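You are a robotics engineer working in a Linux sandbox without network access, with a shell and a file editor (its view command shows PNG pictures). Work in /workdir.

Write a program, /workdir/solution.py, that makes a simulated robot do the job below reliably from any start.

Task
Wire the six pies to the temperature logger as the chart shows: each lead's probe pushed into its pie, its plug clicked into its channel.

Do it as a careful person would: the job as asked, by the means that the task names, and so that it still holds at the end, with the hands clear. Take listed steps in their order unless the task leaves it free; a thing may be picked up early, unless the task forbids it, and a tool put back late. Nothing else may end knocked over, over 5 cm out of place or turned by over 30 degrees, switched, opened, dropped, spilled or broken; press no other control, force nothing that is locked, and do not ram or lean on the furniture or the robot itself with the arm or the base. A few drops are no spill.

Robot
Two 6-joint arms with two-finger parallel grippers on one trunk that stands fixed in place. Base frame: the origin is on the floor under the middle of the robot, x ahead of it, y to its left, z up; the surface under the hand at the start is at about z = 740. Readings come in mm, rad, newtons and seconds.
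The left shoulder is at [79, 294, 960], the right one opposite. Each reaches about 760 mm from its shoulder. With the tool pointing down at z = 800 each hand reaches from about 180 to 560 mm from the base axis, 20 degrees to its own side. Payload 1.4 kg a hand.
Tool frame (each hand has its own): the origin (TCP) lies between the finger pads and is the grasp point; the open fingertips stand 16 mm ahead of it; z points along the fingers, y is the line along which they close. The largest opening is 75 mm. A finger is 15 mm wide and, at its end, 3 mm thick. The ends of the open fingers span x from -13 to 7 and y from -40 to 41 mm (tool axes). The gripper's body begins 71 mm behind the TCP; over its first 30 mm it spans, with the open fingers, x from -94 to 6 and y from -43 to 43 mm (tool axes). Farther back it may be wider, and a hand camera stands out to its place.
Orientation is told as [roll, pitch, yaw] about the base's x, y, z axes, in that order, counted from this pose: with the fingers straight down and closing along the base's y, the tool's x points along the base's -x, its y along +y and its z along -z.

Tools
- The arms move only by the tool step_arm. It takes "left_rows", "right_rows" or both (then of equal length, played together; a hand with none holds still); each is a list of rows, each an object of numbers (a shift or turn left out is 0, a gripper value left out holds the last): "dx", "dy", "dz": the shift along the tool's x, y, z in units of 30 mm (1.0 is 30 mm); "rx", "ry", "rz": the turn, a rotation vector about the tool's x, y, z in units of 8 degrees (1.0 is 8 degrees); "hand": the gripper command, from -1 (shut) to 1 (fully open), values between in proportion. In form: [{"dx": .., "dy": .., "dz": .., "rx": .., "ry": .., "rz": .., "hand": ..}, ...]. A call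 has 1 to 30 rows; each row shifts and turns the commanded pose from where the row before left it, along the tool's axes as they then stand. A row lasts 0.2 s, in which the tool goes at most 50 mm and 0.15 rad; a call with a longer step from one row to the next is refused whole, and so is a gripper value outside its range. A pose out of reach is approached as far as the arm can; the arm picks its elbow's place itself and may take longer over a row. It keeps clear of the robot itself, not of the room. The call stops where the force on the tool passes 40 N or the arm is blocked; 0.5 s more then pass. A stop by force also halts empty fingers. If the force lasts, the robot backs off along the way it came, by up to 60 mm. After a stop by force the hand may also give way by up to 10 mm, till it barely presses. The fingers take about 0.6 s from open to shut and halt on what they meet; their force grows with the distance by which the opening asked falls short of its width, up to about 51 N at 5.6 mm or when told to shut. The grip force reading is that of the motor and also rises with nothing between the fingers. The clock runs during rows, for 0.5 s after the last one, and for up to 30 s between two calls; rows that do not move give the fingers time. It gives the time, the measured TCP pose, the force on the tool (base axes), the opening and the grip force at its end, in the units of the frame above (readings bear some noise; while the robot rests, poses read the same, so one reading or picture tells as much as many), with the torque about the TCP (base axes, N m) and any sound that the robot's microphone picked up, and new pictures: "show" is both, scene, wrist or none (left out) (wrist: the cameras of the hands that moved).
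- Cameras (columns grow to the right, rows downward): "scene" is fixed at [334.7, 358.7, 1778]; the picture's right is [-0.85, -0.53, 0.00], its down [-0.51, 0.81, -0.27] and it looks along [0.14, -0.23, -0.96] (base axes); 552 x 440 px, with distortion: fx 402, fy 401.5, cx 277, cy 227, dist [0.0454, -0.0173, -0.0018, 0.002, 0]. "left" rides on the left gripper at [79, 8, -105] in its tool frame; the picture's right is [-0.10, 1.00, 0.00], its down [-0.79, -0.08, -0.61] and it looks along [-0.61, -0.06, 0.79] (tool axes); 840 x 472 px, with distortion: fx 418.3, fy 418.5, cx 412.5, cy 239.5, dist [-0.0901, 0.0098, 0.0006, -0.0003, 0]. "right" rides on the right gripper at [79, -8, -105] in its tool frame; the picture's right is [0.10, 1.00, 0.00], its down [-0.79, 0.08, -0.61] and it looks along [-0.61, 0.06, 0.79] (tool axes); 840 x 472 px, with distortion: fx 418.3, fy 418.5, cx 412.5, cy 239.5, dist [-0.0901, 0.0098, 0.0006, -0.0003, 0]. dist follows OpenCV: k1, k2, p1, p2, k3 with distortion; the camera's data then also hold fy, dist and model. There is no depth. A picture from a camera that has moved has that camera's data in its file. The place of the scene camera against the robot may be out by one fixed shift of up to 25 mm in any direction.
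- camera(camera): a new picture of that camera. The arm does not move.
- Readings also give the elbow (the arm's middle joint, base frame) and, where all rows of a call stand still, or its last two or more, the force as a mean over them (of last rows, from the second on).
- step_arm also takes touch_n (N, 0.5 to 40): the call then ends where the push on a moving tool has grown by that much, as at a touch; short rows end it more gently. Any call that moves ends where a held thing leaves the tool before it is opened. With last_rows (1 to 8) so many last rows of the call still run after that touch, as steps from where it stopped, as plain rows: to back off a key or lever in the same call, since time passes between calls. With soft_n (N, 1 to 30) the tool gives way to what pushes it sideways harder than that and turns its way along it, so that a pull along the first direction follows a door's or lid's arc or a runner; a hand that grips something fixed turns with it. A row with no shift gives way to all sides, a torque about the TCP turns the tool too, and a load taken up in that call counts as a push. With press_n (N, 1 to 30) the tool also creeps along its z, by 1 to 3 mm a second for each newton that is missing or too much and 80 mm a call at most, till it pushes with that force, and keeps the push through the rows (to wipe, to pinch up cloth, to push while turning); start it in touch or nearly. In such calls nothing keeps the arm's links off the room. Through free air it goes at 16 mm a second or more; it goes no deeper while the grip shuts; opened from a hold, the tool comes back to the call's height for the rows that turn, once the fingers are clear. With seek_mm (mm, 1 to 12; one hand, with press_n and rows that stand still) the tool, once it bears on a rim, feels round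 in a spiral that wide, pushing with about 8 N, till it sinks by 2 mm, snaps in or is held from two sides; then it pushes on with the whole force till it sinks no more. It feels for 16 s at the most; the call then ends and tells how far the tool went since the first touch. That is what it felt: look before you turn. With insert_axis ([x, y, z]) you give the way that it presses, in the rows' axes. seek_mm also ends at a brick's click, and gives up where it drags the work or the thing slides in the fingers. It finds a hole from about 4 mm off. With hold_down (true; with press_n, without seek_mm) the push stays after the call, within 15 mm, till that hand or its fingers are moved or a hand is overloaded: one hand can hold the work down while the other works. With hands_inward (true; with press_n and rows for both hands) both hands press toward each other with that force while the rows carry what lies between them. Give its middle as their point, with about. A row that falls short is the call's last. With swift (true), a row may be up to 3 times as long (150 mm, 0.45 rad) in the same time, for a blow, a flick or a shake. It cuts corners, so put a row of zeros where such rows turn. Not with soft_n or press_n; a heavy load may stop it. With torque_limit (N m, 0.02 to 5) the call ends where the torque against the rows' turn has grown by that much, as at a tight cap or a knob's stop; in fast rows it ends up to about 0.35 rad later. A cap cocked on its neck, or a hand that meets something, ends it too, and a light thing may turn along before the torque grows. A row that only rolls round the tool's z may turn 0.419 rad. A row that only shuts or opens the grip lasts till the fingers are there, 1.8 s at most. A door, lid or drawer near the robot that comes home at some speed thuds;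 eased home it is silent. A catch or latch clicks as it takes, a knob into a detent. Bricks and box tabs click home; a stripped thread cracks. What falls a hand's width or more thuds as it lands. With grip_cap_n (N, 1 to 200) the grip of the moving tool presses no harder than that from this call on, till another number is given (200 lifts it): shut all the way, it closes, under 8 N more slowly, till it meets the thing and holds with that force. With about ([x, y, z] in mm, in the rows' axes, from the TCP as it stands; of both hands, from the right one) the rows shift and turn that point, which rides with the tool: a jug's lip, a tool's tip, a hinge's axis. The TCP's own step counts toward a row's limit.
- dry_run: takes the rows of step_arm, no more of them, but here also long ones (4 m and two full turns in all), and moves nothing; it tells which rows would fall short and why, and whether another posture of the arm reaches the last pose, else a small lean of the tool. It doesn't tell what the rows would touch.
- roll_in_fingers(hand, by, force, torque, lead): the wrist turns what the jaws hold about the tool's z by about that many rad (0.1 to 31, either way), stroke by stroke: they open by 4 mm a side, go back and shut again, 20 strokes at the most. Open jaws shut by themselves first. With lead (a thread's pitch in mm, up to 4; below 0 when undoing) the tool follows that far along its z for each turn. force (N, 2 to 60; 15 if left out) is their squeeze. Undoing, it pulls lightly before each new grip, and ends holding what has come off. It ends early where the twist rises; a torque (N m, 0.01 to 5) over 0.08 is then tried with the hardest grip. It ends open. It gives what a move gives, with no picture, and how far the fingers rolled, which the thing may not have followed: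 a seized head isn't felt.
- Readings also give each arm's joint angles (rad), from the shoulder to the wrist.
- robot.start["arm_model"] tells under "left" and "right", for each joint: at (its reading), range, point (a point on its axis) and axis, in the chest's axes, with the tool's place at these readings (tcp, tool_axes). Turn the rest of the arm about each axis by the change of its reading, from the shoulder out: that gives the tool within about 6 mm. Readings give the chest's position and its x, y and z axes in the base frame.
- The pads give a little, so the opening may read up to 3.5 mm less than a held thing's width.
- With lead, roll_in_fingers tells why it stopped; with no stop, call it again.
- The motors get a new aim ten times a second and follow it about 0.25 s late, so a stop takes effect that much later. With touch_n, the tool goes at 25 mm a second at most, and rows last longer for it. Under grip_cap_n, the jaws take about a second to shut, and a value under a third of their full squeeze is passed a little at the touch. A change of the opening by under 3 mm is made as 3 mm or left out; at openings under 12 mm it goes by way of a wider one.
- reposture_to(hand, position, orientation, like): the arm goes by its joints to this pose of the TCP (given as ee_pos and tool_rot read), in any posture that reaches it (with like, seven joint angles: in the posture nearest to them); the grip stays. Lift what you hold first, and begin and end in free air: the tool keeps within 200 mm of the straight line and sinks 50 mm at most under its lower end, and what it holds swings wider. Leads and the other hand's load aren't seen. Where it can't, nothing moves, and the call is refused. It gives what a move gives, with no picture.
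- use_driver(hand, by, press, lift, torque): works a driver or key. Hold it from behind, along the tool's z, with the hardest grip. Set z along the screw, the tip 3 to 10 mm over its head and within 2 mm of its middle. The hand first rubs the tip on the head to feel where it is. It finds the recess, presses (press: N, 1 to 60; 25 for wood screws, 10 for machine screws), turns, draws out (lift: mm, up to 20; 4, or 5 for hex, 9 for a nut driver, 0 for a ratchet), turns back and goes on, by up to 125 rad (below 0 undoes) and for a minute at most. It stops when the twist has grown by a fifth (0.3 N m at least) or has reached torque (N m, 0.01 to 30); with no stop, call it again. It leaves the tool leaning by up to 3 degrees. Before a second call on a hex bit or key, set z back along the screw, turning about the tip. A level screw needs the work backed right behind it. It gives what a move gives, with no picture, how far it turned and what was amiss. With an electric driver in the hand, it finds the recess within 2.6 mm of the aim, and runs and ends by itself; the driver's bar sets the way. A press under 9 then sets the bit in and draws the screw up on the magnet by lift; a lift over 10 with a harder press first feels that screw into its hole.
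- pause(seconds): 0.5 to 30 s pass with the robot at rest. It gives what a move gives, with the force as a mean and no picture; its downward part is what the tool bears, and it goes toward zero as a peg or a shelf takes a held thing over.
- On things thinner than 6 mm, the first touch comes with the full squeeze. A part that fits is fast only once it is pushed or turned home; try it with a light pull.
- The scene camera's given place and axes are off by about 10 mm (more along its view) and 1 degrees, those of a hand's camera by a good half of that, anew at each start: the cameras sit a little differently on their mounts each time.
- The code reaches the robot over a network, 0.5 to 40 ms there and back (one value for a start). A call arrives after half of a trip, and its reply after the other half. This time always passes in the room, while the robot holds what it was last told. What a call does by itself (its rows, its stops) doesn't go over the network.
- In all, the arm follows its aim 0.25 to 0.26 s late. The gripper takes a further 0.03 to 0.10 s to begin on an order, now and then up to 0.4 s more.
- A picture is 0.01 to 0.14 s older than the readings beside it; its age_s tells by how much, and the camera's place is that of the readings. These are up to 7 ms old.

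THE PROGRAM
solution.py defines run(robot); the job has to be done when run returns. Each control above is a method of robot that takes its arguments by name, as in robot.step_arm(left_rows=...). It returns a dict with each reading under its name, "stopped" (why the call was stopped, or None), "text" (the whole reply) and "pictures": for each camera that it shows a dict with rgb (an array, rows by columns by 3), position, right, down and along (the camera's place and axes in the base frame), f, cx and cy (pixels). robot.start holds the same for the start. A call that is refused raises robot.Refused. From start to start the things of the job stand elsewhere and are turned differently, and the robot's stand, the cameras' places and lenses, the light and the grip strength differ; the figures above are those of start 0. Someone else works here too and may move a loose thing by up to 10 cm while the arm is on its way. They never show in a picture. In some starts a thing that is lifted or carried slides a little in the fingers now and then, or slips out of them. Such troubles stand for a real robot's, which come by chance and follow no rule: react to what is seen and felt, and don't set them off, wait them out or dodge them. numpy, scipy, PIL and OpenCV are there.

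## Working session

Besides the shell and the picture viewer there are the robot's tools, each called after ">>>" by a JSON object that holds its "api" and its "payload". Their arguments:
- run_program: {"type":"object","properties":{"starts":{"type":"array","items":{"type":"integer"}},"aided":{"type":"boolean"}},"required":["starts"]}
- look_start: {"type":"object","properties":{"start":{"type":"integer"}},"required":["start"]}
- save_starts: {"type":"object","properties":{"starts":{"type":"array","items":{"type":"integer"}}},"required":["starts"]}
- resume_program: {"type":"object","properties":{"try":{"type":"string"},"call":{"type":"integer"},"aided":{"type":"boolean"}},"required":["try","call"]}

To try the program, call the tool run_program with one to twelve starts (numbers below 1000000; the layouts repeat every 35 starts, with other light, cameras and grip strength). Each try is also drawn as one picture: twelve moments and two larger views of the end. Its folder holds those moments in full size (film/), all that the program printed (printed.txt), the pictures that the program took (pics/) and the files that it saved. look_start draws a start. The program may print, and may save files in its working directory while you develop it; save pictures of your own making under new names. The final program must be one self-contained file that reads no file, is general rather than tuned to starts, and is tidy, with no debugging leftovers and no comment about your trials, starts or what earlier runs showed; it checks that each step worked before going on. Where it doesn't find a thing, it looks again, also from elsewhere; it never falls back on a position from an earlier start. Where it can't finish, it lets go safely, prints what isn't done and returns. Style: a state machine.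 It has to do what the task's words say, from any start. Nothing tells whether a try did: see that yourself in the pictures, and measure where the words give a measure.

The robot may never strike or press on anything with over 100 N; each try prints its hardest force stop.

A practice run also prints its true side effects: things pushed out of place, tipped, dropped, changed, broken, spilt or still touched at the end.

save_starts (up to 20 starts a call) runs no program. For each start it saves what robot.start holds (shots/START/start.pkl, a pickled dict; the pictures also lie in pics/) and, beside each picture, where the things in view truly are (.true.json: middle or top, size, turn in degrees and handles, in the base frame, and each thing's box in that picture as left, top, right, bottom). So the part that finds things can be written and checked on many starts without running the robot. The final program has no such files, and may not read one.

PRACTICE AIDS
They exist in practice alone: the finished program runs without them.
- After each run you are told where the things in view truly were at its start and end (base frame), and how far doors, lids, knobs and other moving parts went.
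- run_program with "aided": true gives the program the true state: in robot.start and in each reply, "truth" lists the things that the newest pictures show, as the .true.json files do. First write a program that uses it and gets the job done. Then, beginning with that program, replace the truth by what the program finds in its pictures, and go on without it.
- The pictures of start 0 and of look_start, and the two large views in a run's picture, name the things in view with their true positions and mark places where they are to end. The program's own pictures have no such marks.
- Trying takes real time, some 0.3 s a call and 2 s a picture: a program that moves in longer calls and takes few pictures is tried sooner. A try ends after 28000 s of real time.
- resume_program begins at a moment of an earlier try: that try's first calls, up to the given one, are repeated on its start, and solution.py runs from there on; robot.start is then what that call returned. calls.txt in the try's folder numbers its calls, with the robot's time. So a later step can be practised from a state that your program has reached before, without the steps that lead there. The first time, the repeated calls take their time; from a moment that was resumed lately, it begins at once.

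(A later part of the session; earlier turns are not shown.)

```bash
cd /workdir; ls dev; wc -l dev/*.py; cat solution.py; cat runs/005_start0/log.txt; cat runs/005_start1/log.txt
```

```text
__pycache__
build.py
core.py
harness.py
kin.py
lib.py
mont.py
p1_geom.py
p2_arm.py
p4_survey.py
t1.py
t2.py
t3.py
t4.py
t5.py
t6.py
t7.py
vis0.py
    3 dev/build.py
  662 dev/core.py
   38 dev/harness.py
   38 dev/kin.py
   37 dev/lib.py
   16 dev/mont.py
  296 dev/p1_geom.py
  231 dev/p2_arm.py
  135 dev/p4_survey.py
   22 dev/t1.py
   54 dev/t2.py
   13 dev/t3.py
   71 dev/t4.py
   40 dev/t5.py
   75 dev/t6.py
   27 dev/t7.py
   55 dev/vis0.py
 1813 total
import sys; sys.path.insert(0,'/workdir/dev')
from core import *
import harness as H, time
def run(robot):
    t=time.time()
    rig=Rig(H.wrap(robot)); survey(rig)
    for a in rig.arms:
        H.log(a.name,len(a.fingertips),a.errors.values[:15])
        p,R=a.camera_mount
        H.log('tips',np.array([rig.lens.pixels((x-p)@R)-u for x,u in a.fingertips]).ravel())
        for v in a.sightings:
            a.locate(v);H.log(list(map(int,v.holes)),norm(v.project(rig.holes[list(v.holes)])-np.array(list(v.holes.values()))))
            v.rgb=None
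    H.save(rig,'survey')
    print(rig.tin,rig.logger,[len(a.sightings) for a in rig.arms],time.time()-t)
[64 61] left 6 [ 5.3 -2.9 11.8  0.1 -0.1 -1.1 -0.1 -2.1 -1.  -0.3  1.2 -0.9 -0.8  3.2 -3.9]
[64 61] tips [ 0.4 -0.1 -0.3  0.1  0.2 -0.1 -0.  -0.1  0.   0.6  0.  -0.1]
[64 61] [0, 1, 2, 3, 4, 5, 6, 7, 8] [0.2 0.2 0.3 0.1 0.3 0.6 0.3 0.2 0.3]
[64 61] [0, 1, 2, 4, 5, 6, 7, 8, 9] [0.2 0.2 0.2 0.7 0.6 0.5 0.4 0.3 0.3]
[64 61] [0, 1, 2, 3, 4, 5] [0.2 0.2 0.1 0.3 0.1 0.2]
[64 61] [0, 1, 2, 4, 5, 6, 7, 8, 9, 10, 11] [0.3 0.2 0.3 0.3 0.3 0.1 0.1 0.1 0.2 0.2 0.3]
[64 61] [0, 1, 2, 3, 4, 5, 7, 8, 9, 10, 11] [0.1 0.1 0.1 0.3 0.2 0.1 0.1 0.1 0.  0.1 0.2]
[64 61] [1, 2, 4, 5, 7, 8, 9, 10, 11] [0.4 0.2 0.3 0.1 0.3 0.2 0.  0.1 0.2]
[64 61] [0, 1, 2, 4, 5, 6, 7, 8, 9, 10, 11] [0.5 0.1 0.2 0.2 0.2 0.2 0.1 0.1 0.2 0.4 0.4]
[64 61] [0, 1, 2, 3, 4, 5, 6, 7, 8, 9] [0.4 0.2 0.5 0.8 0.1 0.8 0.3 0.1 0.2 0.2]
[64 61] [6, 7, 8, 9, 10, 11] [0.4 0.2 0.  0.1 0.2 0.2]
[64 61] [0, 1, 2, 3, 4, 6, 7, 8, 9, 10, 11] [0.1 0.1 0.3 0.2 0.2 0.3 0.3 0.2 0.2 0.2 0.1]
[64 61] right 6 [ 5.2  5.  -4.5  0.5  0.3  0.   0.1  2.1 -0.6  1.3  1.3 -0.7 -3.6  0.5 -4. ]
[64 61] tips [ 0.2  0.2 -0.2  0.   0.3 -0.1 -0.1  0.1  0.2  0.2 -0.2  0. ]
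[64 61] [0, 1, 2, 3, 4, 5, 9, 10, 11] [0.3 0.1 0.4 0.6 0.7 1.  0.2 0.4 0.6]
[64 61] [0, 1, 2, 3, 4, 7, 8, 9, 10, 11] [0.3 0.2 0.7 0.7 1.  0.3 0.4 0.4 0.6 1. ]
[64 61] [0, 2, 3, 4, 5] [0.4 0.5 0.6 0.4 0.5]
[64 61] [1, 2, 3, 4, 5, 6, 7, 8, 9, 10, 11] [0.4 0.4 0.6 0.6 0.6 0.4 0.4 0.4 0.4 0.3 0.1]
[64 61] [0, 1, 2, 3, 4, 5, 6, 7, 8, 9, 10] [0.5 0.3 0.6 0.7 0.2 0.6 0.3 0.2 0.3 0.6 0.7]
[64 61] [1, 2, 3, 4, 5, 6, 7, 8, 9, 10, 11] [0.7 1.3 0.4 0.8 1.3 0.7 0.7 0.5 0.5 0.3 0.1]
[64 61] [0, 1, 3, 4, 6, 7, 8, 9, 10, 11] [0.1 0.3 0.2 0.3 0.3 0.3 0.1 0.1 0.1 0.1]
[64 61] [0, 1, 2, 3, 4, 6, 7, 8, 9, 10, 11] [0.5 0.5 0.5 0.7 0.9 0.1 0.  0.1 0.1 0.1 0.1]
[64 61] [6, 7, 8, 9, 10, 11] [0.4 0.3 0.2 0.1 0.1 0.2]
[64 61] [0, 1, 2, 6, 7, 8, 9, 10, 11] [0.5 0.5 0.3 0.1 0.2 0.2 0.2 0.3 0.5]
[64 61] checkpoint survey
[65 67] left 6 [-3.3  3.9  5.3 -0.5 -0.1 -0.5  0.2  2.  -3.3 -1.8  0.2  0.   2.8 -0.7 -3.8]
[65 67] tips [ 0.4  0.3 -0.3 -0.1 -0.2  0.2 -0.2 -0.1  0.5  0.1 -0.   0.3]
[65 67] [0, 1, 2, 4, 5] [0.4 0.1 0.2 0.8 0.4]
[65 67] [0, 1, 2, 4, 5, 6, 7, 8, 9] [0.3 0.1 0.2 0.5 0.1 0.7 0.5 0.5 0.5]
[65 67] [0, 2, 3, 4, 5] [0.5 0.3 0.2 0.4 0.4]
[65 67] [1, 4, 5, 7, 8, 9, 10, 11] [0.9 1.  0.6 0.3 0.1 0.2 0.1 0.1]
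[65 67] [0, 1, 2, 3, 4, 7, 8, 9, 10, 11] [0.4 0.1 0.6 0.2 0.1 0.5 0.4 0.2 0.2 0.3]
[65 67] [1, 2, 4, 5, 7, 8, 9, 10, 11] [0.3 0.3 0.2 0.3 0.4 0.1 0.2 0.4 0.6]
[65 67] [1, 2, 4, 5, 7, 8, 9, 10, 11] [0.4 0.  0.3 0.5 0.4 0.2 0.  0.2 0.4]
[65 67] [0, 1, 2, 4, 5, 6, 7, 8, 9, 10, 11] [0.7 0.2 0.4 0.2 0.6 0.6 0.5 0.4 0.3 0.2 0.2]
[65 67] [6, 7, 8, 9, 10, 11] [0.8 0.4 0.1 0.2 0.4 0.5]
[65 67] [0, 1, 2, 6, 7, 8, 9, 10, 11] [0.3 0.3 0.5 0.6 0.5 0.4 0.2 0.1 0.1]
[65 67] right 6 [ 8.2 -0.1  2.7  0.3  0.6  0.  -0.1 -1.9 -2.1  2.   0.1  0.3 -1.8 -1.   3.8]
[65 67] tips [ 0.3  0.3 -0.4 -0.   0.3  0.3 -0.4 -0.1  0.4  0.  -0.3  0.2]
[65 67] [0, 1, 2, 3, 4, 5, 6, 7, 10, 11] [0.9 0.7 0.6 1.5 1.3 1.3 0.6 0.5 0.1 0.3]
[65 67] [0, 1, 2, 3, 4, 8, 9, 10, 11] [0.1 0.3 0.5 0.1 0.1 0.2 0.1 0.2 0.3]
[65 67] [0, 2, 3, 4, 5] [1.1 1.4 1.1 1.1 1.3]
[65 67] [0, 1, 3, 4, 5, 6, 7, 8, 9, 10, 11] [0.1 0.4 0.4 0.2 0.7 0.1 0.1 0.2 0.3 0.4 0.6]
[65 67] [0, 1, 2, 3, 4, 5, 6, 7, 8, 9, 10, 11] [0.4 0.1 0.3 0.4 0.1 0.3 0.2 0.2 0.2 0.2 0.2 0.2]
[65 67] [1, 2, 3, 4, 5, 6, 7, 8, 9, 10, 11] [0.1 0.3 0.4 0.3 0.3 0.4 0.4 0.3 0.2 0.1 0.3]
[65 67] [0, 1, 3, 4, 6, 7, 8, 9, 10, 11] [0.1 0.3 0.1 0.3 0.4 0.4 0.3 0.2 0.1 0.2]
[65 67] [0, 1, 2, 3, 4, 6, 7, 8, 9, 10, 11] [0.3 0.2 0.4 0.4 0.2 0.2 0.1 0.1 0.1 0.1 0.1]
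[65 67] [6, 7, 8, 9, 10, 11] [0.4 0.2 0.1 0.1 0.2 0.2]
[65 67] [0, 1, 2, 5, 6, 7, 8, 9, 10, 11] [0.6 0.4 0.1 0.5 0.1 0.2 0.2 0.3 0.5 0.7]
[65 67] checkpoint survey
```

```bash
cd /workdir; cat dev/p1_geom.py
```

```text
import itertools

import cv2
import numpy as np
from scipy.optimize import least_squares
from scipy.spatial.transform import Rotation

# Lengths are in mm, in the base frame unless said otherwise.
TABLE_Z = 740.0
PIE_Z = 785.0                    # height of the pies' holes
SOCKET_Z = PIE_Z + 3.4           # height of the logger's top
PIE_PITCH, SOCKET_PITCH = 82.0, 36.0
PIE_GRID = PIE_PITCH * np.array([[x, y, 0] for x in (.5, -.5) for y in (1, 0, -1)])   # A..F
SOCKET_ROW = SOCKET_PITCH * np.array([[0, 2.5 - i, 0] for i in range(6)])             # 1..6
FINGERTIP = np.array([6.0, 1.5, 15.5])   # corner seen by the hand's camera, y beyond half the opening
FULL_OPENING = 75.0
UP = np.array([0.0, 0.0, 1.0])
FINGERS_DOWN = np.diag([-1.0, 1.0, -1.0])


# ---------------------------------------------------------------- geometry

def unit(v):
    v = np.asarray(v, float)
    return v / np.maximum(np.linalg.norm(v, axis=-1, keepdims=True), 1e-9)


def norm(v):
    return np.linalg.norm(v, axis=-1)


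def rot(w):
    """Rotation matrices of rotation vectors."""
    w = np.asarray(w, float)
    return Rotation.from_rotvec(w.reshape(-1, 3)).as_matrix().reshape(w.shape + (3,))


def rotvec(R):
    return Rotation.from_matrix(R.reshape(-1, 3, 3)).as_rotvec().reshape(R.shape[:-1])


def turn(R, v):
    return (R @ np.asarray(v, float)[..., None])[..., 0]


def inverse(R):
    return np.swapaxes(R, -1, -2)


def orthonormal(columns):
    u, _, v = np.linalg.svd(np.array(columns, float).T)
    return u @ v


def about_z(degrees):
    return rot(np.multiply.outer(np.radians(degrees), UP))


def about_y(degrees):
    return rot(np.multiply.outer(np.radians(degrees), [0, 1, 0]))


def leaning(yaw, tilt):
    """Tool axes with the fingers leaning from straight down toward the compass direction yaw."""
    return about_z(yaw) @ about_y(-np.asarray(tilt)) @ FINGERS_DOWN


def heading(v):
    return np.degrees(np.arctan2(v[..., 1], v[..., 0]))


def angle_between(a, b):
    return np.degrees(np.arccos(np.clip(np.sum(unit(a) * unit(b), -1), -1, 1)))


def placed(points, pose, z):
    """Points of a thing that stands at pose = (x, y, yaw) at height z."""
    return points @ about_z(pose[2]).T + [pose[0], pose[1], z]


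def plane_grid(x0, x1, y0, y1, z, step):
    x, y = np.meshgrid(np.arange(x0, x1, step), np.arange(y0, y1, step), indexing="ij")
    return np.stack([x, y, np.full(x.shape, float(z))], -1)


# ---------------------------------------------------------------- arm model

class Kinematics:
    """The nominal arm; every method works on stacks of postures."""

    def __init__(self, model, chest):
        self.used = [i for i, axis in enumerate(model["axis"]) if np.any(axis)]
        self.at = np.array(model["at"])[self.used]
        self.low, self.high = np.array(model["range"])[self.used].T
        self.points = np.array(model["point"])[self.used] + chest
        self.axes = unit(np.array(model["axis"])[self.used])
        self.tcp = np.array(model["tcp"]) + chest
        self.tool = orthonormal(model["tool_axes"])

    def forward(self, q):
        """TCP, tool axes, and a point on and the direction of each joint's axis."""
        q = np.asarray(q, float)
        turns = rot((q - self.at)[..., None] * self.axes)
        R = np.broadcast_to(np.eye(3), q.shape[:-1] + (3, 3))
        t = np.zeros(q.shape[:-1] + (3,))
        points, axes = [], []
        for k in range(6):
            points.append(R @ self.points[k] + t)
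            axes.append(R @ self.axes[k])
            R = R @ turns[..., k, :, :]
            t = points[-1] - R @ self.points[k]
        return R @ self.tcp + t, R @ self.tool, np.stack(points, -2), np.stack(axes, -2)

    def solve(self, p, R, start=None):
        """Joint angles for poses, and their distance (rad) from the limits: below 0 if out of reach."""
        shape = np.broadcast_shapes(np.shape(p)[:-1], np.shape(R)[:-2])
        q = np.broadcast_to(self.at if start is None else start, shape + (6,)).copy()
        weight = np.array([1, 1, 1, 200, 200, 200.0])
        for _ in range(30):
            now_p, now_R, points, axes = self.forward(q)
            error = np.concatenate([p - now_p, rotvec(R @ inverse(now_R))], -1) * weight
            if norm(error).max() < .03:
                break
            Jt = np.concatenate([np.cross(axes, now_p[..., None, :] - points), axes], -1) * weight
            step = np.linalg.solve(Jt @ inverse(Jt) + 30 * np.eye(6), Jt @ error[..., None])[..., 0]
            step /= np.maximum(1, np.abs(step).max(-1, keepdims=True) / .4)
            q = np.clip(q + step, self.low, self.high)
        room = np.minimum(q - self.low, self.high - q)
        room[..., 2] = np.minimum(room[..., 2], .5 * (q[..., 2] - .3))     # a stretched elbow is a limit too
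        return q, np.where(norm(error) < 1, room.min(-1), -.01 * norm(error))


class Posture:
    """What the error model needs to know of joint angles q, last moved in the given directions."""

    MIDDLE = np.array([.5, .5, 1.3, 1.1, 1.57, 0])

    def __init__(self, kin, q, direction):
        p, R, self.points, self.axes = kin.forward(q)
        P, A = self.points, self.axes
        masses = [(1.0, (P[..., 1, :] + P[..., 2, :]) / 2), (.9, (P[..., 2, :] + P[..., 3, :]) / 2),
                  (.4, P[..., 4, :]), (.4, P[..., 5, :]), (.7, p + R @ [-40, 0, -90])]
        torque = np.zeros(np.shape(q))
        for link, (mass, centre) in enumerate(masses):
            moment = np.cross(centre[..., None, :] - P, -9.81e-3 * mass * UP)
            torque += np.sum(moment * A, -1) * (np.arange(6) <= link + 1)
        d = q - self.MIDDLE
        self.terms = np.stack([np.ones_like(d), d, np.sin(2 * d), np.cos(2 * d), torque,
                               np.tanh(torque / .1), direction + 0 * d], -2)
        along = np.stack([np.broadcast_to([1.0, 0, 0], p.shape), A[..., 0, :], unit(P[..., 2, :] - P[..., 1, :]),
                          A[..., 4, :], A[..., 3, :], A[..., 4, :]], -2)
        self.across = np.stack([along, np.cross(A, along)], -3)


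class Errors:
    """How the true arm and its camera differ from their readings; a vector with a prior.

    It holds the camera's mount, a shift of the arm's base, each joint's angle error as a sum
    of the terms of Posture, and the skew of each joint's axis. Angles are in degrees."""

    MEAN = np.concatenate([np.zeros(9), np.zeros(24), [0, 0, .3, .3, 0, 0], [0, .05, 0, .1, .05, .05],
                           [-.11, -.04, 0, -.03, -.08, -.02], np.zeros(12)])
    SPREAD = np.concatenate([[7, 7, 9, .9, .9, .9, 1.5, 1.5, 1.5], [2] * 6, [.9] * 6, [.3] * 12,
                             [.01, .2, .3, .6, .5, .3], [.01, .1, .1, .2, .25, .4], [.04] * 6, [.4] * 12])

    def __init__(self, values):
        self.values = values

    def correct(self, posture, p, R):
        """True pose of something on the hand that is read at (p, R)."""
        x = self.values
        angle = np.sum(posture.terms * x[9:51].reshape(7, 6), -2)
        skew = np.sum(posture.across * x[51:].reshape(2, 6, 1), -3)
        turns = rot(np.radians(posture.axes * angle[..., None] + skew))
        for k in range(5, -1, -1):
            pivot = posture.points[..., k, :]
            p, R = pivot + turn(turns[..., k, :, :], p - pivot), turns[..., k, :, :] @ R
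        return p + x[6:9], R

    def mounted(self, p, R):
        """Pose of the camera that is said to be at (p, R), as it really sits on its mount."""
        return p + R @ self.values[:3], R @ rot(np.radians(self.values[3:6]))


# ---------------------------------------------------------------- pictures

class View:
    """A picture with its camera's lens and pose (pos, and R with the columns right, down, along)."""

    def __init__(self, picture):
        self.rgb = picture["rgb"]
        self.focal = np.array([picture["f"], picture.get("fy", picture["f"])])
        self.centre = np.array([picture["cx"], picture["cy"]])
        self.dist = np.array(picture.get("dist", np.zeros(5)), float)
        self.pos = np.array(picture["position"], float)
        self.R = orthonormal([picture["right"], picture["down"], picture["along"]])

    def pixels(self, local):
        z = np.maximum(local[..., 2], 1e-3)
        x, y = local[..., 0] / z, local[..., 1] / z
        r2 = np.minimum(x * x + y * y, 2.5)
        k1, k2, p1, p2, k3 = self.dist
        gain = 1 + r2 * (k1 + r2 * (k2 + r2 * k3))
        return np.stack([x * gain + 2 * p1 * x * y + p2 * (r2 + 2 * x * x),
                         y * gain + p1 * (r2 + 2 * y * y) + 2 * p2 * x * y], -1) * self.focal + self.centre

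    def project(self, points):
        return self.pixels((np.asarray(points, float) - self.pos) @ self.R)

    def inside(self, uv, border=1):
        size = np.array(self.rgb.shape[1::-1])
        return np.all((uv >= border) & (uv <= size - 1 - border), -1)

    def rays(self, uv):
        K = np.array([[self.focal[0], 0, self.centre[0]], [0, self.focal[1], self.centre[1]], [0, 0, 1]])
        xy = cv2.undistortPoints(np.array(uv, float).reshape(-1, 1, 2), K, self.dist).reshape(-1, 2)
        return unit(np.c_[xy, np.ones(len(xy))] @ self.R.T).reshape(np.shape(uv)[:-1] + (3,))

    def on_plane(self, uv, z):
        rays = self.rays(uv)
        return self.pos + rays * ((z - self.pos[2]) / rays[..., 2])[..., None]

    def sample(self, points, image=None):
        """The picture's values at a 2-D array of points, and which of them are in view."""
        uv = self.project(points).astype(np.float32)
        image = self.rgb if image is None else image
        return cv2.remap(image, uv[..., 0], uv[..., 1], cv2.INTER_LINEAR), self.inside(uv)


def ring_kernel(inner, outer):
    n = int(outer) + 1
    radius = np.hypot(*np.mgrid[-n:n + 1, -n:n + 1])
    return ((radius >= inner) & (radius <= outer)).astype(np.uint8)


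def find_holes(view, kind, middle, half):
    """Pixels of the round holes of pies (grey on crust) or sockets (dark on white) in a patch."""
    step = .7
    z = PIE_Z if kind == "pie" else SOCKET_Z
    grid = plane_grid(middle[0] - half[0], middle[0] + half[0], middle[1] - half[1], middle[1] + half[1], z, step)
    image, seen = view.sample(grid)
    red, green, blue = cv2.split(cv2.GaussianBlur(image.astype(np.float32) + 3, (0, 0), .6 / step))
    warmth = (red - blue) / (red + blue)
    if kind == "pie":
        level, fits, kernel = red - blue, seen & (warmth > .2), ring_kernel(4.8 / step, 8 / step)
    else:
        level, fits, kernel = green, seen & (warmth < .22) & (green > 45), ring_kernel(4.2 / step, 5.2 / step)
    around = cv2.erode(level * fits, kernel)
    score = (around - level) / np.maximum(cv2.dilate(level, kernel), 5) * (around > 8)
    n = int(4.5 / step)
    offsets = np.stack(np.mgrid[-n:n + 1, -n:n + 1], -1)
    holes = []
    for i, j in np.argwhere((score == cv2.dilate(score, np.ones((11, 11)))) & (score > .2)):
        if n <= i < score.shape[0] - n and n <= j < score.shape[1] - n:
            depth = (around[i, j] - level[i - n:i + n + 1, j - n:j + n + 1]) / (around[i, j] - level[i, j])
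            weight = np.clip(depth - .25, 0, .5) * (norm(offsets) <= n)
            if 2 * step * np.sqrt(np.sum(weight > .25) / np.pi) > 2.9:
                holes.append(grid[i, j] + np.r_[step * np.tensordot(weight, offsets) / weight.sum(), 0])
    return view.project(np.reshape(holes, (-1, 3)))


def match_pattern(model, found, reach, warp, tolerance):
    """Pairs {model index: found index} under the best shift (up to reach) and turn or scale (up to warp)."""
    model, found = model[:, 0] + 1j * model[:, 1], found[:, 0] + 1j * found[:, 1]
    best, pairs = 0, {}
    for i, j in itertools.combinations(range(len(model)), 2):
        factor = (found[:, None] - found[None]) / (model[i] - model[j])
        for a, b in np.argwhere(np.abs(factor - 1) < warp):
            moved = (model - model[i]) * factor[a, b] + found[a]
            shift = abs(moved.mean() - model.mean())
            gaps = np.abs(moved[:, None] - found[None])
            near = gaps.min(1) < tolerance
            score = near.sum() - gaps.min(1)[near].sum() / tolerance / 3 - .4 * shift / reach
            if shift < reach and score > best:
                best, pairs = score, {k: gaps[k].argmin() for k in np.flatnonzero(near)}
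    return pairs


def find_fingertip(rgb, guess):
    """Pixel of the tip of a dark finger that points up the picture near guess, or None."""
    x0, y0 = int(guess[0]) - 50, int(guess[1]) - 55
    patch = cv2.GaussianBlur(rgb[y0:y0 + 135, x0:x0 + 100, 0].astype(np.float32), (0, 0), .7)
    patch = cv2.resize(patch, None, fx=4, fy=4, interpolation=cv2.INTER_CUBIC)
    dark, light = np.percentile(patch[-120:], 12), np.median(patch[:240])
    mask = cv2.morphologyEx((patch < .55 * dark + .45 * light).astype(np.uint8), cv2.MORPH_OPEN, np.ones((7, 7)))
    count, labels, stats, _ = cv2.connectedComponentsWithStats(mask)
    rooted = [i for i in range(1, count) if stats[i, 1] + stats[i, 3] == mask.shape[0]]
    if not rooted or light < 1.8 * dark:
        return None
    mask = labels == max(rooted, key=lambda i: stats[i, 4])
    width = mask.sum(1) / 4
    top = np.argmax(width >= 3)
    if top < 8 or top + 100 >= len(width) or not (8 < width[top + 40] < 21 and 14 < width[top + 100] < 40):
        return None
    column = np.nonzero(mask[top + 8:top + 20])[1].mean()
    return np.array([x0, y0]) + (np.array([column, top]) + .5) / 4 - .5
```

```bash
cd /workdir; cat dev/p2_arm.py dev/p4_survey.py dev/harness.py dev/build.py
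```

```text
# ---------------------------------------------------------------- the arms

class Trouble(Exception):
    """A step did not work."""


class Arm:
    """One arm. Poses (p, R) are true ones; read and commanded poses are in the motors' terms."""

    def __init__(self, rig, name):
        start = rig.robot.start
        self.rig, self.name = rig, name
        self.side = 1 if name == "left" else -1
        self.kin = Kinematics(start["arm_model"][name], np.array(start["chest position"]))
        self.base = self.kin.points[0]
        self.errors = Errors(Errors.MEAN.copy())
        self.direction = np.zeros(6)
        self.turning_point = None
        self.read(start)
        self.commanded = self.read_pose
        camera = View(start["pictures"][name])
        p, R = self.read_pose
        self.mount = (camera.pos - p) @ R, R.T @ camera.R
        self.fingertips = []          # (point in the tool frame, pixel)
        self.sightings = []           # views in which holes were measured

    def read(self, reply):
        name = self.name
        self.q = np.array(reply[name + "_joint angles"])[self.kin.used]
        R = Rotation.from_euler("xyz", reply[name + "_tool_rot"]).as_matrix() @ FINGERS_DOWN
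        self.read_pose = np.array(reply[name + "_ee_pos"], float), R
        self.force = np.array(reply[name + "_force"], float)
        self.width = reply[name + "_width"]
        if self.turning_point is None:
            self.turning_point = self.q
        travel = self.q - self.turning_point
        self.direction = np.clip(self.direction + np.where(np.abs(travel) > .004, travel / .006, 0), -1, 1)
        self.turning_point = np.where(np.abs(travel) > .004, self.q, self.turning_point)

    @property
    def pose(self):
        return self.errors.correct(Posture(self.kin, self.q, self.direction), *self.read_pose)

    @property
    def camera_mount(self):
        """The camera's true place and axes in the tool frame."""
        return self.errors.mounted(*self.mount)

    def reading_for(self, p, R):
        """Pose to command, joint angles and room to the limits for true poses."""
        aim_p, aim_R, q = np.asarray(p, float), R, self.q
        for _ in range(3):
            q, _ = self.kin.solve(aim_p, aim_R, q)
            direction = np.clip(self.direction + (q - self.q) / .006, -1, 1)
            true_p, true_R = self.errors.correct(Posture(self.kin, q, direction), aim_p, aim_R)
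            aim_p, aim_R = aim_p + p - true_p, R @ inverse(true_R) @ aim_R
        return (aim_p, aim_R) + self.kin.solve(aim_p, aim_R, q)

    def path(self, waypoints, step=36.0):
        """Poses to command, a row apart, through true waypoints: straight, or by the joints where they must."""
        poses, (p0, R0), q0 = [], self.commanded, self.q
        for p, R in waypoints:
            p1, R1, q1, room = self.reading_for(p, R)
            if room < 0:
                raise Trouble("a pose is out of the %s arm's reach" % self.name)
            swing = rotvec(R0.T @ R1)
            n = max(1, int(np.ceil(max(norm(p1 - p0) / step, norm(swing) / min(.13, step / 150)))))
            share = np.arange(1, n + 1)[:, None] / n
            ps, Rs = p0 + share * (p1 - p0), R0 @ rot(share * swing)
            if n > 2 and self.kin.solve(ps, Rs, q0 + share * (q1 - q0))[1].min() < .005:
                share = np.arange(1, 2 * n + 1)[:, None] / (2 * n)
                ps, Rs = self.kin.forward(q0 + share * (q1 - q0))[:2]
                ps[-1], Rs[-1] = p1, R1
            poses += zip(ps, Rs)
            p0, R0, q0 = p1, R1, q1
        return poses

    def rows(self, poses, opening=None):
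        """Rows of step_arm that lead through poses to command."""
        rows = []
        for p, R in poses:
            p0, R0 = self.commanded
            values = np.r_[(p - p0) @ R0 / 30, np.degrees(rotvec(R0.T @ R)) / 8]
            rows.append(dict(zip(("dx", "dy", "dz", "rx", "ry", "rz"), map(float, values))))
            if opening is not None:
                rows[-1]["hand"] = 2 * opening / FULL_OPENING - 1
            self.commanded = p, R
        return rows

    def move(self, *waypoints, step=36.0, opening=None, **options):
        return self.rig.drive({self: self.path(waypoints, step)}, opening, **options)

    def stay(self, rows=1, opening=None, **options):
        return self.rig.drive({self: [self.commanded] * rows}, opening, **options)

    def view(self, picture):
        view = View(picture)
        view.arm, view.q, view.direction = self, self.q, self.direction
        view.width, view.read_pose = self.width, (view.pos, view.R)
        self.locate(view)
        return view

    def locate(self, view):
        posture = Posture(self.kin, view.q, view.direction)
        view.pos, view.R = self.errors.correct(posture, *self.errors.mounted(*view.read_pose))

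    def look(self):
        reply = self.rig.robot.camera(camera=self.name)
        return self.view(reply["pictures"][self.name])

    def measure_fingertips(self, view):
        p, R = self.camera_mount
        for sign in (-1, 1):
            point = (FINGERTIP + [0, view.width / 2, 0]) * [1, sign, 1]
            pixel = find_fingertip(view.rgb, view.pixels((point - p) @ R))
            if pixel is not None:
                self.fingertips.append((point, pixel))


class Rig:
    """Both arms, and the tin and the logger by which they are calibrated."""

    def __init__(self, robot):
        self.robot = robot
        self.arms = self.left, self.right = Arm(self, "left"), Arm(self, "right")
        self.lens = View(robot.start["pictures"]["left"])
        self.tin = self.logger = None        # x, y, yaw

    def other(self, arm):
        return self.right if arm is self.left else self.left

    def drive(self, paths, opening=None, **options):
        """Play paths of one or both arms; the reply of the last call, or of the one that was stopped."""
        count = max(map(len, paths.values()))
        paths = {arm: path + path[-1:] * (count - len(path)) for arm, path in paths.items()}
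        for first in range(0, count, 30):
            rows = {arm.name + "_rows": arm.rows(path[first:first + 30], opening) for arm, path in paths.items()}
            reply = self.robot.step_arm(**rows, **options)
            for arm in self.arms:
                arm.read(reply)
            for arm in paths:
                (p, R), (aim_p, aim_R) = arm.read_pose, arm.commanded
                if reply["stopped"] or "press_n" in options or norm(p - aim_p) > 14 or norm(rotvec(R.T @ aim_R)) > .06:
                    arm.commanded = arm.read_pose
            if reply["stopped"]:
                break
        return reply

    @property
    def holes(self):
        """Pies A to F, then sockets 1 to 6."""
        return self.holes_at(self.tin, self.logger)

    @staticmethod
    def holes_at(tin, logger):
        return np.vstack([placed(PIE_GRID, tin, PIE_Z), placed(SOCKET_ROW, logger, SOCKET_Z)])

    def calibrate(self):
        """Fit both arms' errors and the places of tin and logger to everything that was measured."""
        size = len(Errors.MEAN)
        data = []
        for arm in self.arms:
            views = arm.sightings
            seen = [(i, k, uv) for i, view in enumerate(views) for k, uv in view.holes.items()]
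            stack = lambda get: np.array([get(view) for view in views])
            posture = Posture(arm.kin, stack(lambda v: v.q), stack(lambda v: v.direction)) if views else None
            data.append((posture, stack(lambda v: v.read_pose[0]), stack(lambda v: v.read_pose[1]),
                         [np.array(c) for c in zip(*seen)], [np.array(c) for c in zip(*arm.fingertips)]))
        places = np.r_[self.tin, self.logger]

        def misfit(x, which):
            posture, p, R, seen, tips = data[which]
            scaled = x[6 + which * size:][:size]
            errors, parts = Errors(Errors.MEAN + scaled * Errors.SPREAD), [np.zeros((0, 2))]
            if seen:
                p, R = errors.correct(posture, *errors.mounted(p, R))
                index, hole, uv = seen
                points = self.holes_at(x[:3], x[3:6])[hole]
                parts.append((self.lens.pixels(turn(inverse(R[index]), points - p[index])) - uv) / .7)
            if tips:
                p, R = errors.mounted(*self.arms[which].mount)
                parts.append((self.lens.pixels((tips[0] - p) @ R) - tips[1]) / .5)
            r = np.vstack(parts).ravel()
            return np.r_[r / (1 + r * r / 16) ** .25, scaled]

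        x = np.concatenate([places] + [(arm.errors.values - Errors.MEAN) / Errors.SPREAD for arm in self.arms])
        for _ in range(6):
            normal, gradient = np.diag(np.r_[np.full(6, 1e-3), np.zeros(2 * size)]), np.zeros(len(x))
            for which in (0, 1):
                free = np.r_[:6, 6 + which * size:6 + (which + 1) * size]
                r = misfit(x, which)
                J = np.array([misfit(x + 1e-3 * (np.arange(len(x)) == k), which) - r for k in free]) / 1e-3
                normal[np.ix_(free, free)] += J @ J.T
                gradient[free] += J @ r
            step = np.linalg.solve(normal, gradient)
            x = x - step
            if np.abs(step).max() < .05:
                break
        self.tin, self.logger = x[:3], x[3:6]
        for which, arm in enumerate(self.arms):
            arm.errors = Errors(Errors.MEAN + x[6 + which * size:][:size] * Errors.SPREAD)
            for view in arm.sightings:
                arm.locate(view)

    def fit_view(self, view, points, pixels, spread=(30, 6)):
        """Correct a view's pose by known points; the largest misfit in pixels."""
        p, R = view.pos, view.R

        def misfit(x):
            view.pos, view.R = p + x[:3], rot(np.radians(x[3:])) @ R
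            return np.r_[(view.project(points) - pixels).ravel() / .3, x / np.repeat(spread, 3)]

        misfit(least_squares(misfit, np.zeros(6)).x)
        return norm(view.project(points) - pixels).max()

    def identify_holes(self, view, reach=12.0, warp=.06):
        """Set view.holes = {index in self.holes: pixel} for the holes that the view shows."""
        holes = self.holes
        pixels = [find_holes(view, "pie", self.tin, (85 + reach, 115 + reach)),
                  find_holes(view, "socket", self.logger, (45 + reach, 110 + reach))]
        view.holes = {}
        for first, found, z in ((0, pixels[0], PIE_Z), (6, pixels[1], SOCKET_Z)):
            if len(found) >= 2:
                pairs = match_pattern(holes[first:first + 6], view.on_plane(found, z), reach, warp, 3 + 30 * warp)
                if len(pairs) >= 3:
                    view.holes.update({first + k: found[j] for k, j in pairs.items()})
                    self.fit_view(view, holes[list(view.holes)], np.array(list(view.holes.values())))
                    reach = min(reach, 14)
        return view.holes


# ---------------------------------------------------------------- survey

def home_pose(arm):
    return np.array([270.0, arm.side * 350, 950]), leaning(0, 0)


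def go_home(rig, *arms, **options):
    rig.drive({arm: arm.path([home_pose(arm)]) for arm in arms or rig.arms}, **options)


def nearest_in_reach(arm, p, R, toward):
    """The first pose with some room to the joints' limits on the way from (p, R) to another pose."""
    share = np.linspace(0, 1, 11)[:, None]
    ps, Rs = p + share * (toward[0] - p), R @ rot(share * rotvec(R.T @ toward[1]))
    good = arm.reading_for(ps, Rs)[3] > .04
    k = np.argmax(good) if good.any() else -1
    return ps[k], Rs[k]


def viewpoint(arm, target, distance, yaw, tilt, ahead=0.0):
    """A pose near the one whose camera sees target from this far, some degrees above its fingertips."""
    R = leaning(yaw, tilt)
    camera = arm.mount[0]
    sight = about_y(ahead) @ unit(FINGERTIP * [1, 0, 1] - camera)
    p = target - R @ (camera + distance * sight)
    radial = heading(target - arm.base)
    easy = arm.base * [1, 1, 0] + about_z(radial) @ [340, 0, min(p[2], 930)]
    return nearest_in_reach(arm, p, R, (easy, leaning(radial, max(tilt, 15))))


def measure_hands(rig):
    """Find where each camera sits by its fingertips, seen against the table at several openings."""
    for shift, opening in ((0, 75), (25, 45), (50, 75), (-25, 45), (75, 60), (-50, 75), (100, 45)):
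        arms = [arm for arm in rig.arms if len(arm.fingertips) < 6]
        if not arms:
            return
        poses = {arm: (home_pose(arm)[0] + [abs(shift) + 30, arm.side * shift, -30], leaning(0, 0)) for arm in arms}
        rig.drive({arm: arm.path([pose]) for arm, pose in poses.items()}, opening)
        for arm in arms:
            arm.measure_fingertips(arm.look())
    if min(len(arm.fingertips) for arm in rig.arms) < 3:
        raise Trouble("the fingertips are not seen")


def holes_from_here(arm, kind, middle, half, adjust=lambda view: None):
    """Places of the holes seen with the fingers open and shut, which hide different parts of the picture."""
    z = PIE_Z if kind == "pie" else SOCKET_Z
    found = []
    for opening in (0, FULL_OPENING) if arm.width < 30 else (FULL_OPENING, 0):
        if abs(arm.width - opening) > 5:
            arm.stay(opening=opening)
        view = arm.look()
        adjust(view)
        pixels = find_holes(view, kind, middle, half)
        for point in view.on_plane(pixels, z) if len(pixels) else []:
            if all(norm(point - other) > 4 for other in found):
                found.append(point)
        yield np.reshape(found, (-1, 3))


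def pattern_pose(model, found, middle, reach, tolerance):
    """(x, y, yaw) of a pattern of six holes if all of them are among those found."""
    pairs = match_pattern(model + np.r_[middle[:2], 0], found, reach, .45, tolerance)
    if len(pairs) < 6:
        return None
    points = found[[pairs[k] for k in range(6)]]
    centre = points.mean(0)
    factor = np.vdot(model @ [1, 1j, 0], (points - centre) @ [1, 1j, 0]) / np.sum(model ** 2)
    return np.r_[centre[:2], np.degrees(np.angle(factor))] if abs(abs(factor) - 1) < .17 else None


def find_tin(rig):
    for x, y in ((340, 30), (270, 30), (410, 30), (340, 120), (340, -60), (420, 120), (260, -60)):
        arm = rig.left if y > 0 else rig.right
        if abs(rig.other(arm).pose[0][1]) < 280:
            go_home(rig, rig.other(arm))
        arm.move(viewpoint(arm, np.array([x, y, PIE_Z]), 320, 0, 0, ahead=3))
        for found in holes_from_here(arm, "pie", (350, 30), (220, 300)):
            rig.tin = pattern_pose(PIE_GRID, found, (350, 30), 300, 10)
            if rig.tin is not None:
                return arm
    raise Trouble("the tin is not found")


def find_logger(rig, arm):
    rig.logger = rig.tin + [150, 0, 0]
    guess = np.r_[rig.logger[:2], PIE_Z]

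    def adjust(view):
        pixels = find_holes(view, "pie", rig.tin, (130, 160))
        if len(pixels) >= 4:
            pairs = match_pattern(rig.holes[:6], view.on_plane(pixels, PIE_Z), 38, .15, 7)
            if len(pairs) >= 4:
                rig.fit_view(view, rig.holes[list(pairs)], pixels[list(pairs.values())])

    for dy, yaw, distance, ahead in ((0, -10, 290, -5), (30, -25, 270, 0), (-30, 0, 260, 4), (0, -35, 240, 6)):
        arm.move(viewpoint(arm, guess + [0, dy, 0], distance, arm.side * yaw, 0, ahead))
        for found in holes_from_here(arm, "socket", guess, (100, 200), adjust):
            pose = pattern_pose(SOCKET_ROW, found, guess, 130, 3.5)
            if pose is not None:
                rig.logger = pose
                return
    raise Trouble("the logger is not found")


def calibrate_arm(rig, arm):
    """Look at tin and logger from postures like those of the work."""
    tin, logger = np.r_[rig.tin[:2], PIE_Z], np.r_[rig.logger[:2], SOCKET_Z]
    between = (2 * tin + logger) / 3
    radial = heading(between - arm.base)
    s = arm.side
    looks = [(between, 300, -s * 10, 0, 3), (between, 270, radial, 10, 5), (tin, 270, -s * 5, -12, 6),
             (tin, 260, radial - s * 40, 5, 8), (between + [0, s * 130, 0], 290, s * 10, 0, 0),
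             (between, 270, -s * 85, 15, 8), (between, 280, radial - s * 25, 45, 16), (tin, 230, radial, 35, 10),
             (logger, 220, radial + s * 10, 35, 5), (between, 290, s * 15, 30, 12)]
    for number, look in enumerate(looks):
        arm.move(viewpoint(arm, *look), opening=0)
        view = arm.look()
        if len(rig.identify_holes(view, *((60, .18) if len(arm.sightings) < 2 else (25, .1)))) >= 4:
            arm.sightings.append(view)
            rig.calibrate()
    if len(arm.sightings) < 5:
        raise Trouble("the %s camera does not see enough of the holes" % arm.name)


def survey(rig):
    go_home(rig)
    measure_hands(rig)
    first = find_tin(rig)
    find_logger(rig, first)
    for arm in (first, rig.other(first)):
        calibrate_arm(rig, arm)
        go_home(rig, arm)
# development only: logging proxy + checkpoints
import pickle, time, glob, os, json
import numpy as np
np.set_printoptions(precision=1,suppress=True,linewidth=200)
class Proxy:
    def __init__(s,robot):
        s.__dict__['r']=robot; s.start=robot.start; s.Refused=robot.Refused; s.n=0; s.t=robot.start['t']; s.last=robot.start; s.truth={}; s.npic=0
        s.note(robot.start)
    def note(s,o):
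        for t in o.get('truth',[]): s.truth[t['name']]=t
    def __getstate__(s): return dict(n=s.n,t=s.t,truth=s.truth,npic=s.npic)
    def __setstate__(s,d): s.__dict__.update(d)
    def __getattr__(s,name):
        if name.startswith('_') or name=='r': raise AttributeError(name)
        def f(**k):
            o=getattr(s.r,name)(**k); s.n+=1; s.note(o)
            if 't' in o: s.t=o['t']; s.last=o
            with open('trace.txt','a') as fh:
                extra=[l for l in o['text'].split('\n') if not l.startswith(('left','right','chest','t:'))]
                kk={a:(len(b) if a.endswith('rows') else b) for a,b in k.items()}
                hs=[h for h in('left','right') if h+'_rows' in k]
                print(s.n,s.t,name,kk,*[f"{o[h+'_ee_pos']} F{o[h+'_force']} w{o[h+'_width']} g{o[h+'_gripper_force']}" for h in hs],*extra if name!='camera' else [],file=fh)
            return o
        return f
ROBOT=None
def log(*a):
    with open('log.txt','a') as fh: print(f'[{ROBOT.n} {ROBOT.t:.0f}]',*a,file=fh)
def wrap(robot):
    global ROBOT; ROBOT=Proxy(robot); return ROBOT
def save(obj,tag):
    os.makedirs('ck',exist_ok=True)
    pickle.dump(obj,open(f'ck/{ROBOT.n}_{tag}.pkl','wb')); log('checkpoint',tag)
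def load(path,robot):
    global ROBOT
    obj=pickle.load(open(glob.glob('/workdir/runs/'+path)[0],'rb'))
    p=obj.robot if hasattr(obj,'robot') else obj.rig.robot
    p.__dict__['r']=robot; p.start=robot.start; p.Refused=robot.Refused; p.last=robot.start; ROBOT=p
    return obj
import glob
src=''.join(open(f).read() for f in sorted(glob.glob('/workdir/dev/p[0-9]*.py')))
open('/workdir/dev/core.py','w').write(src)
```

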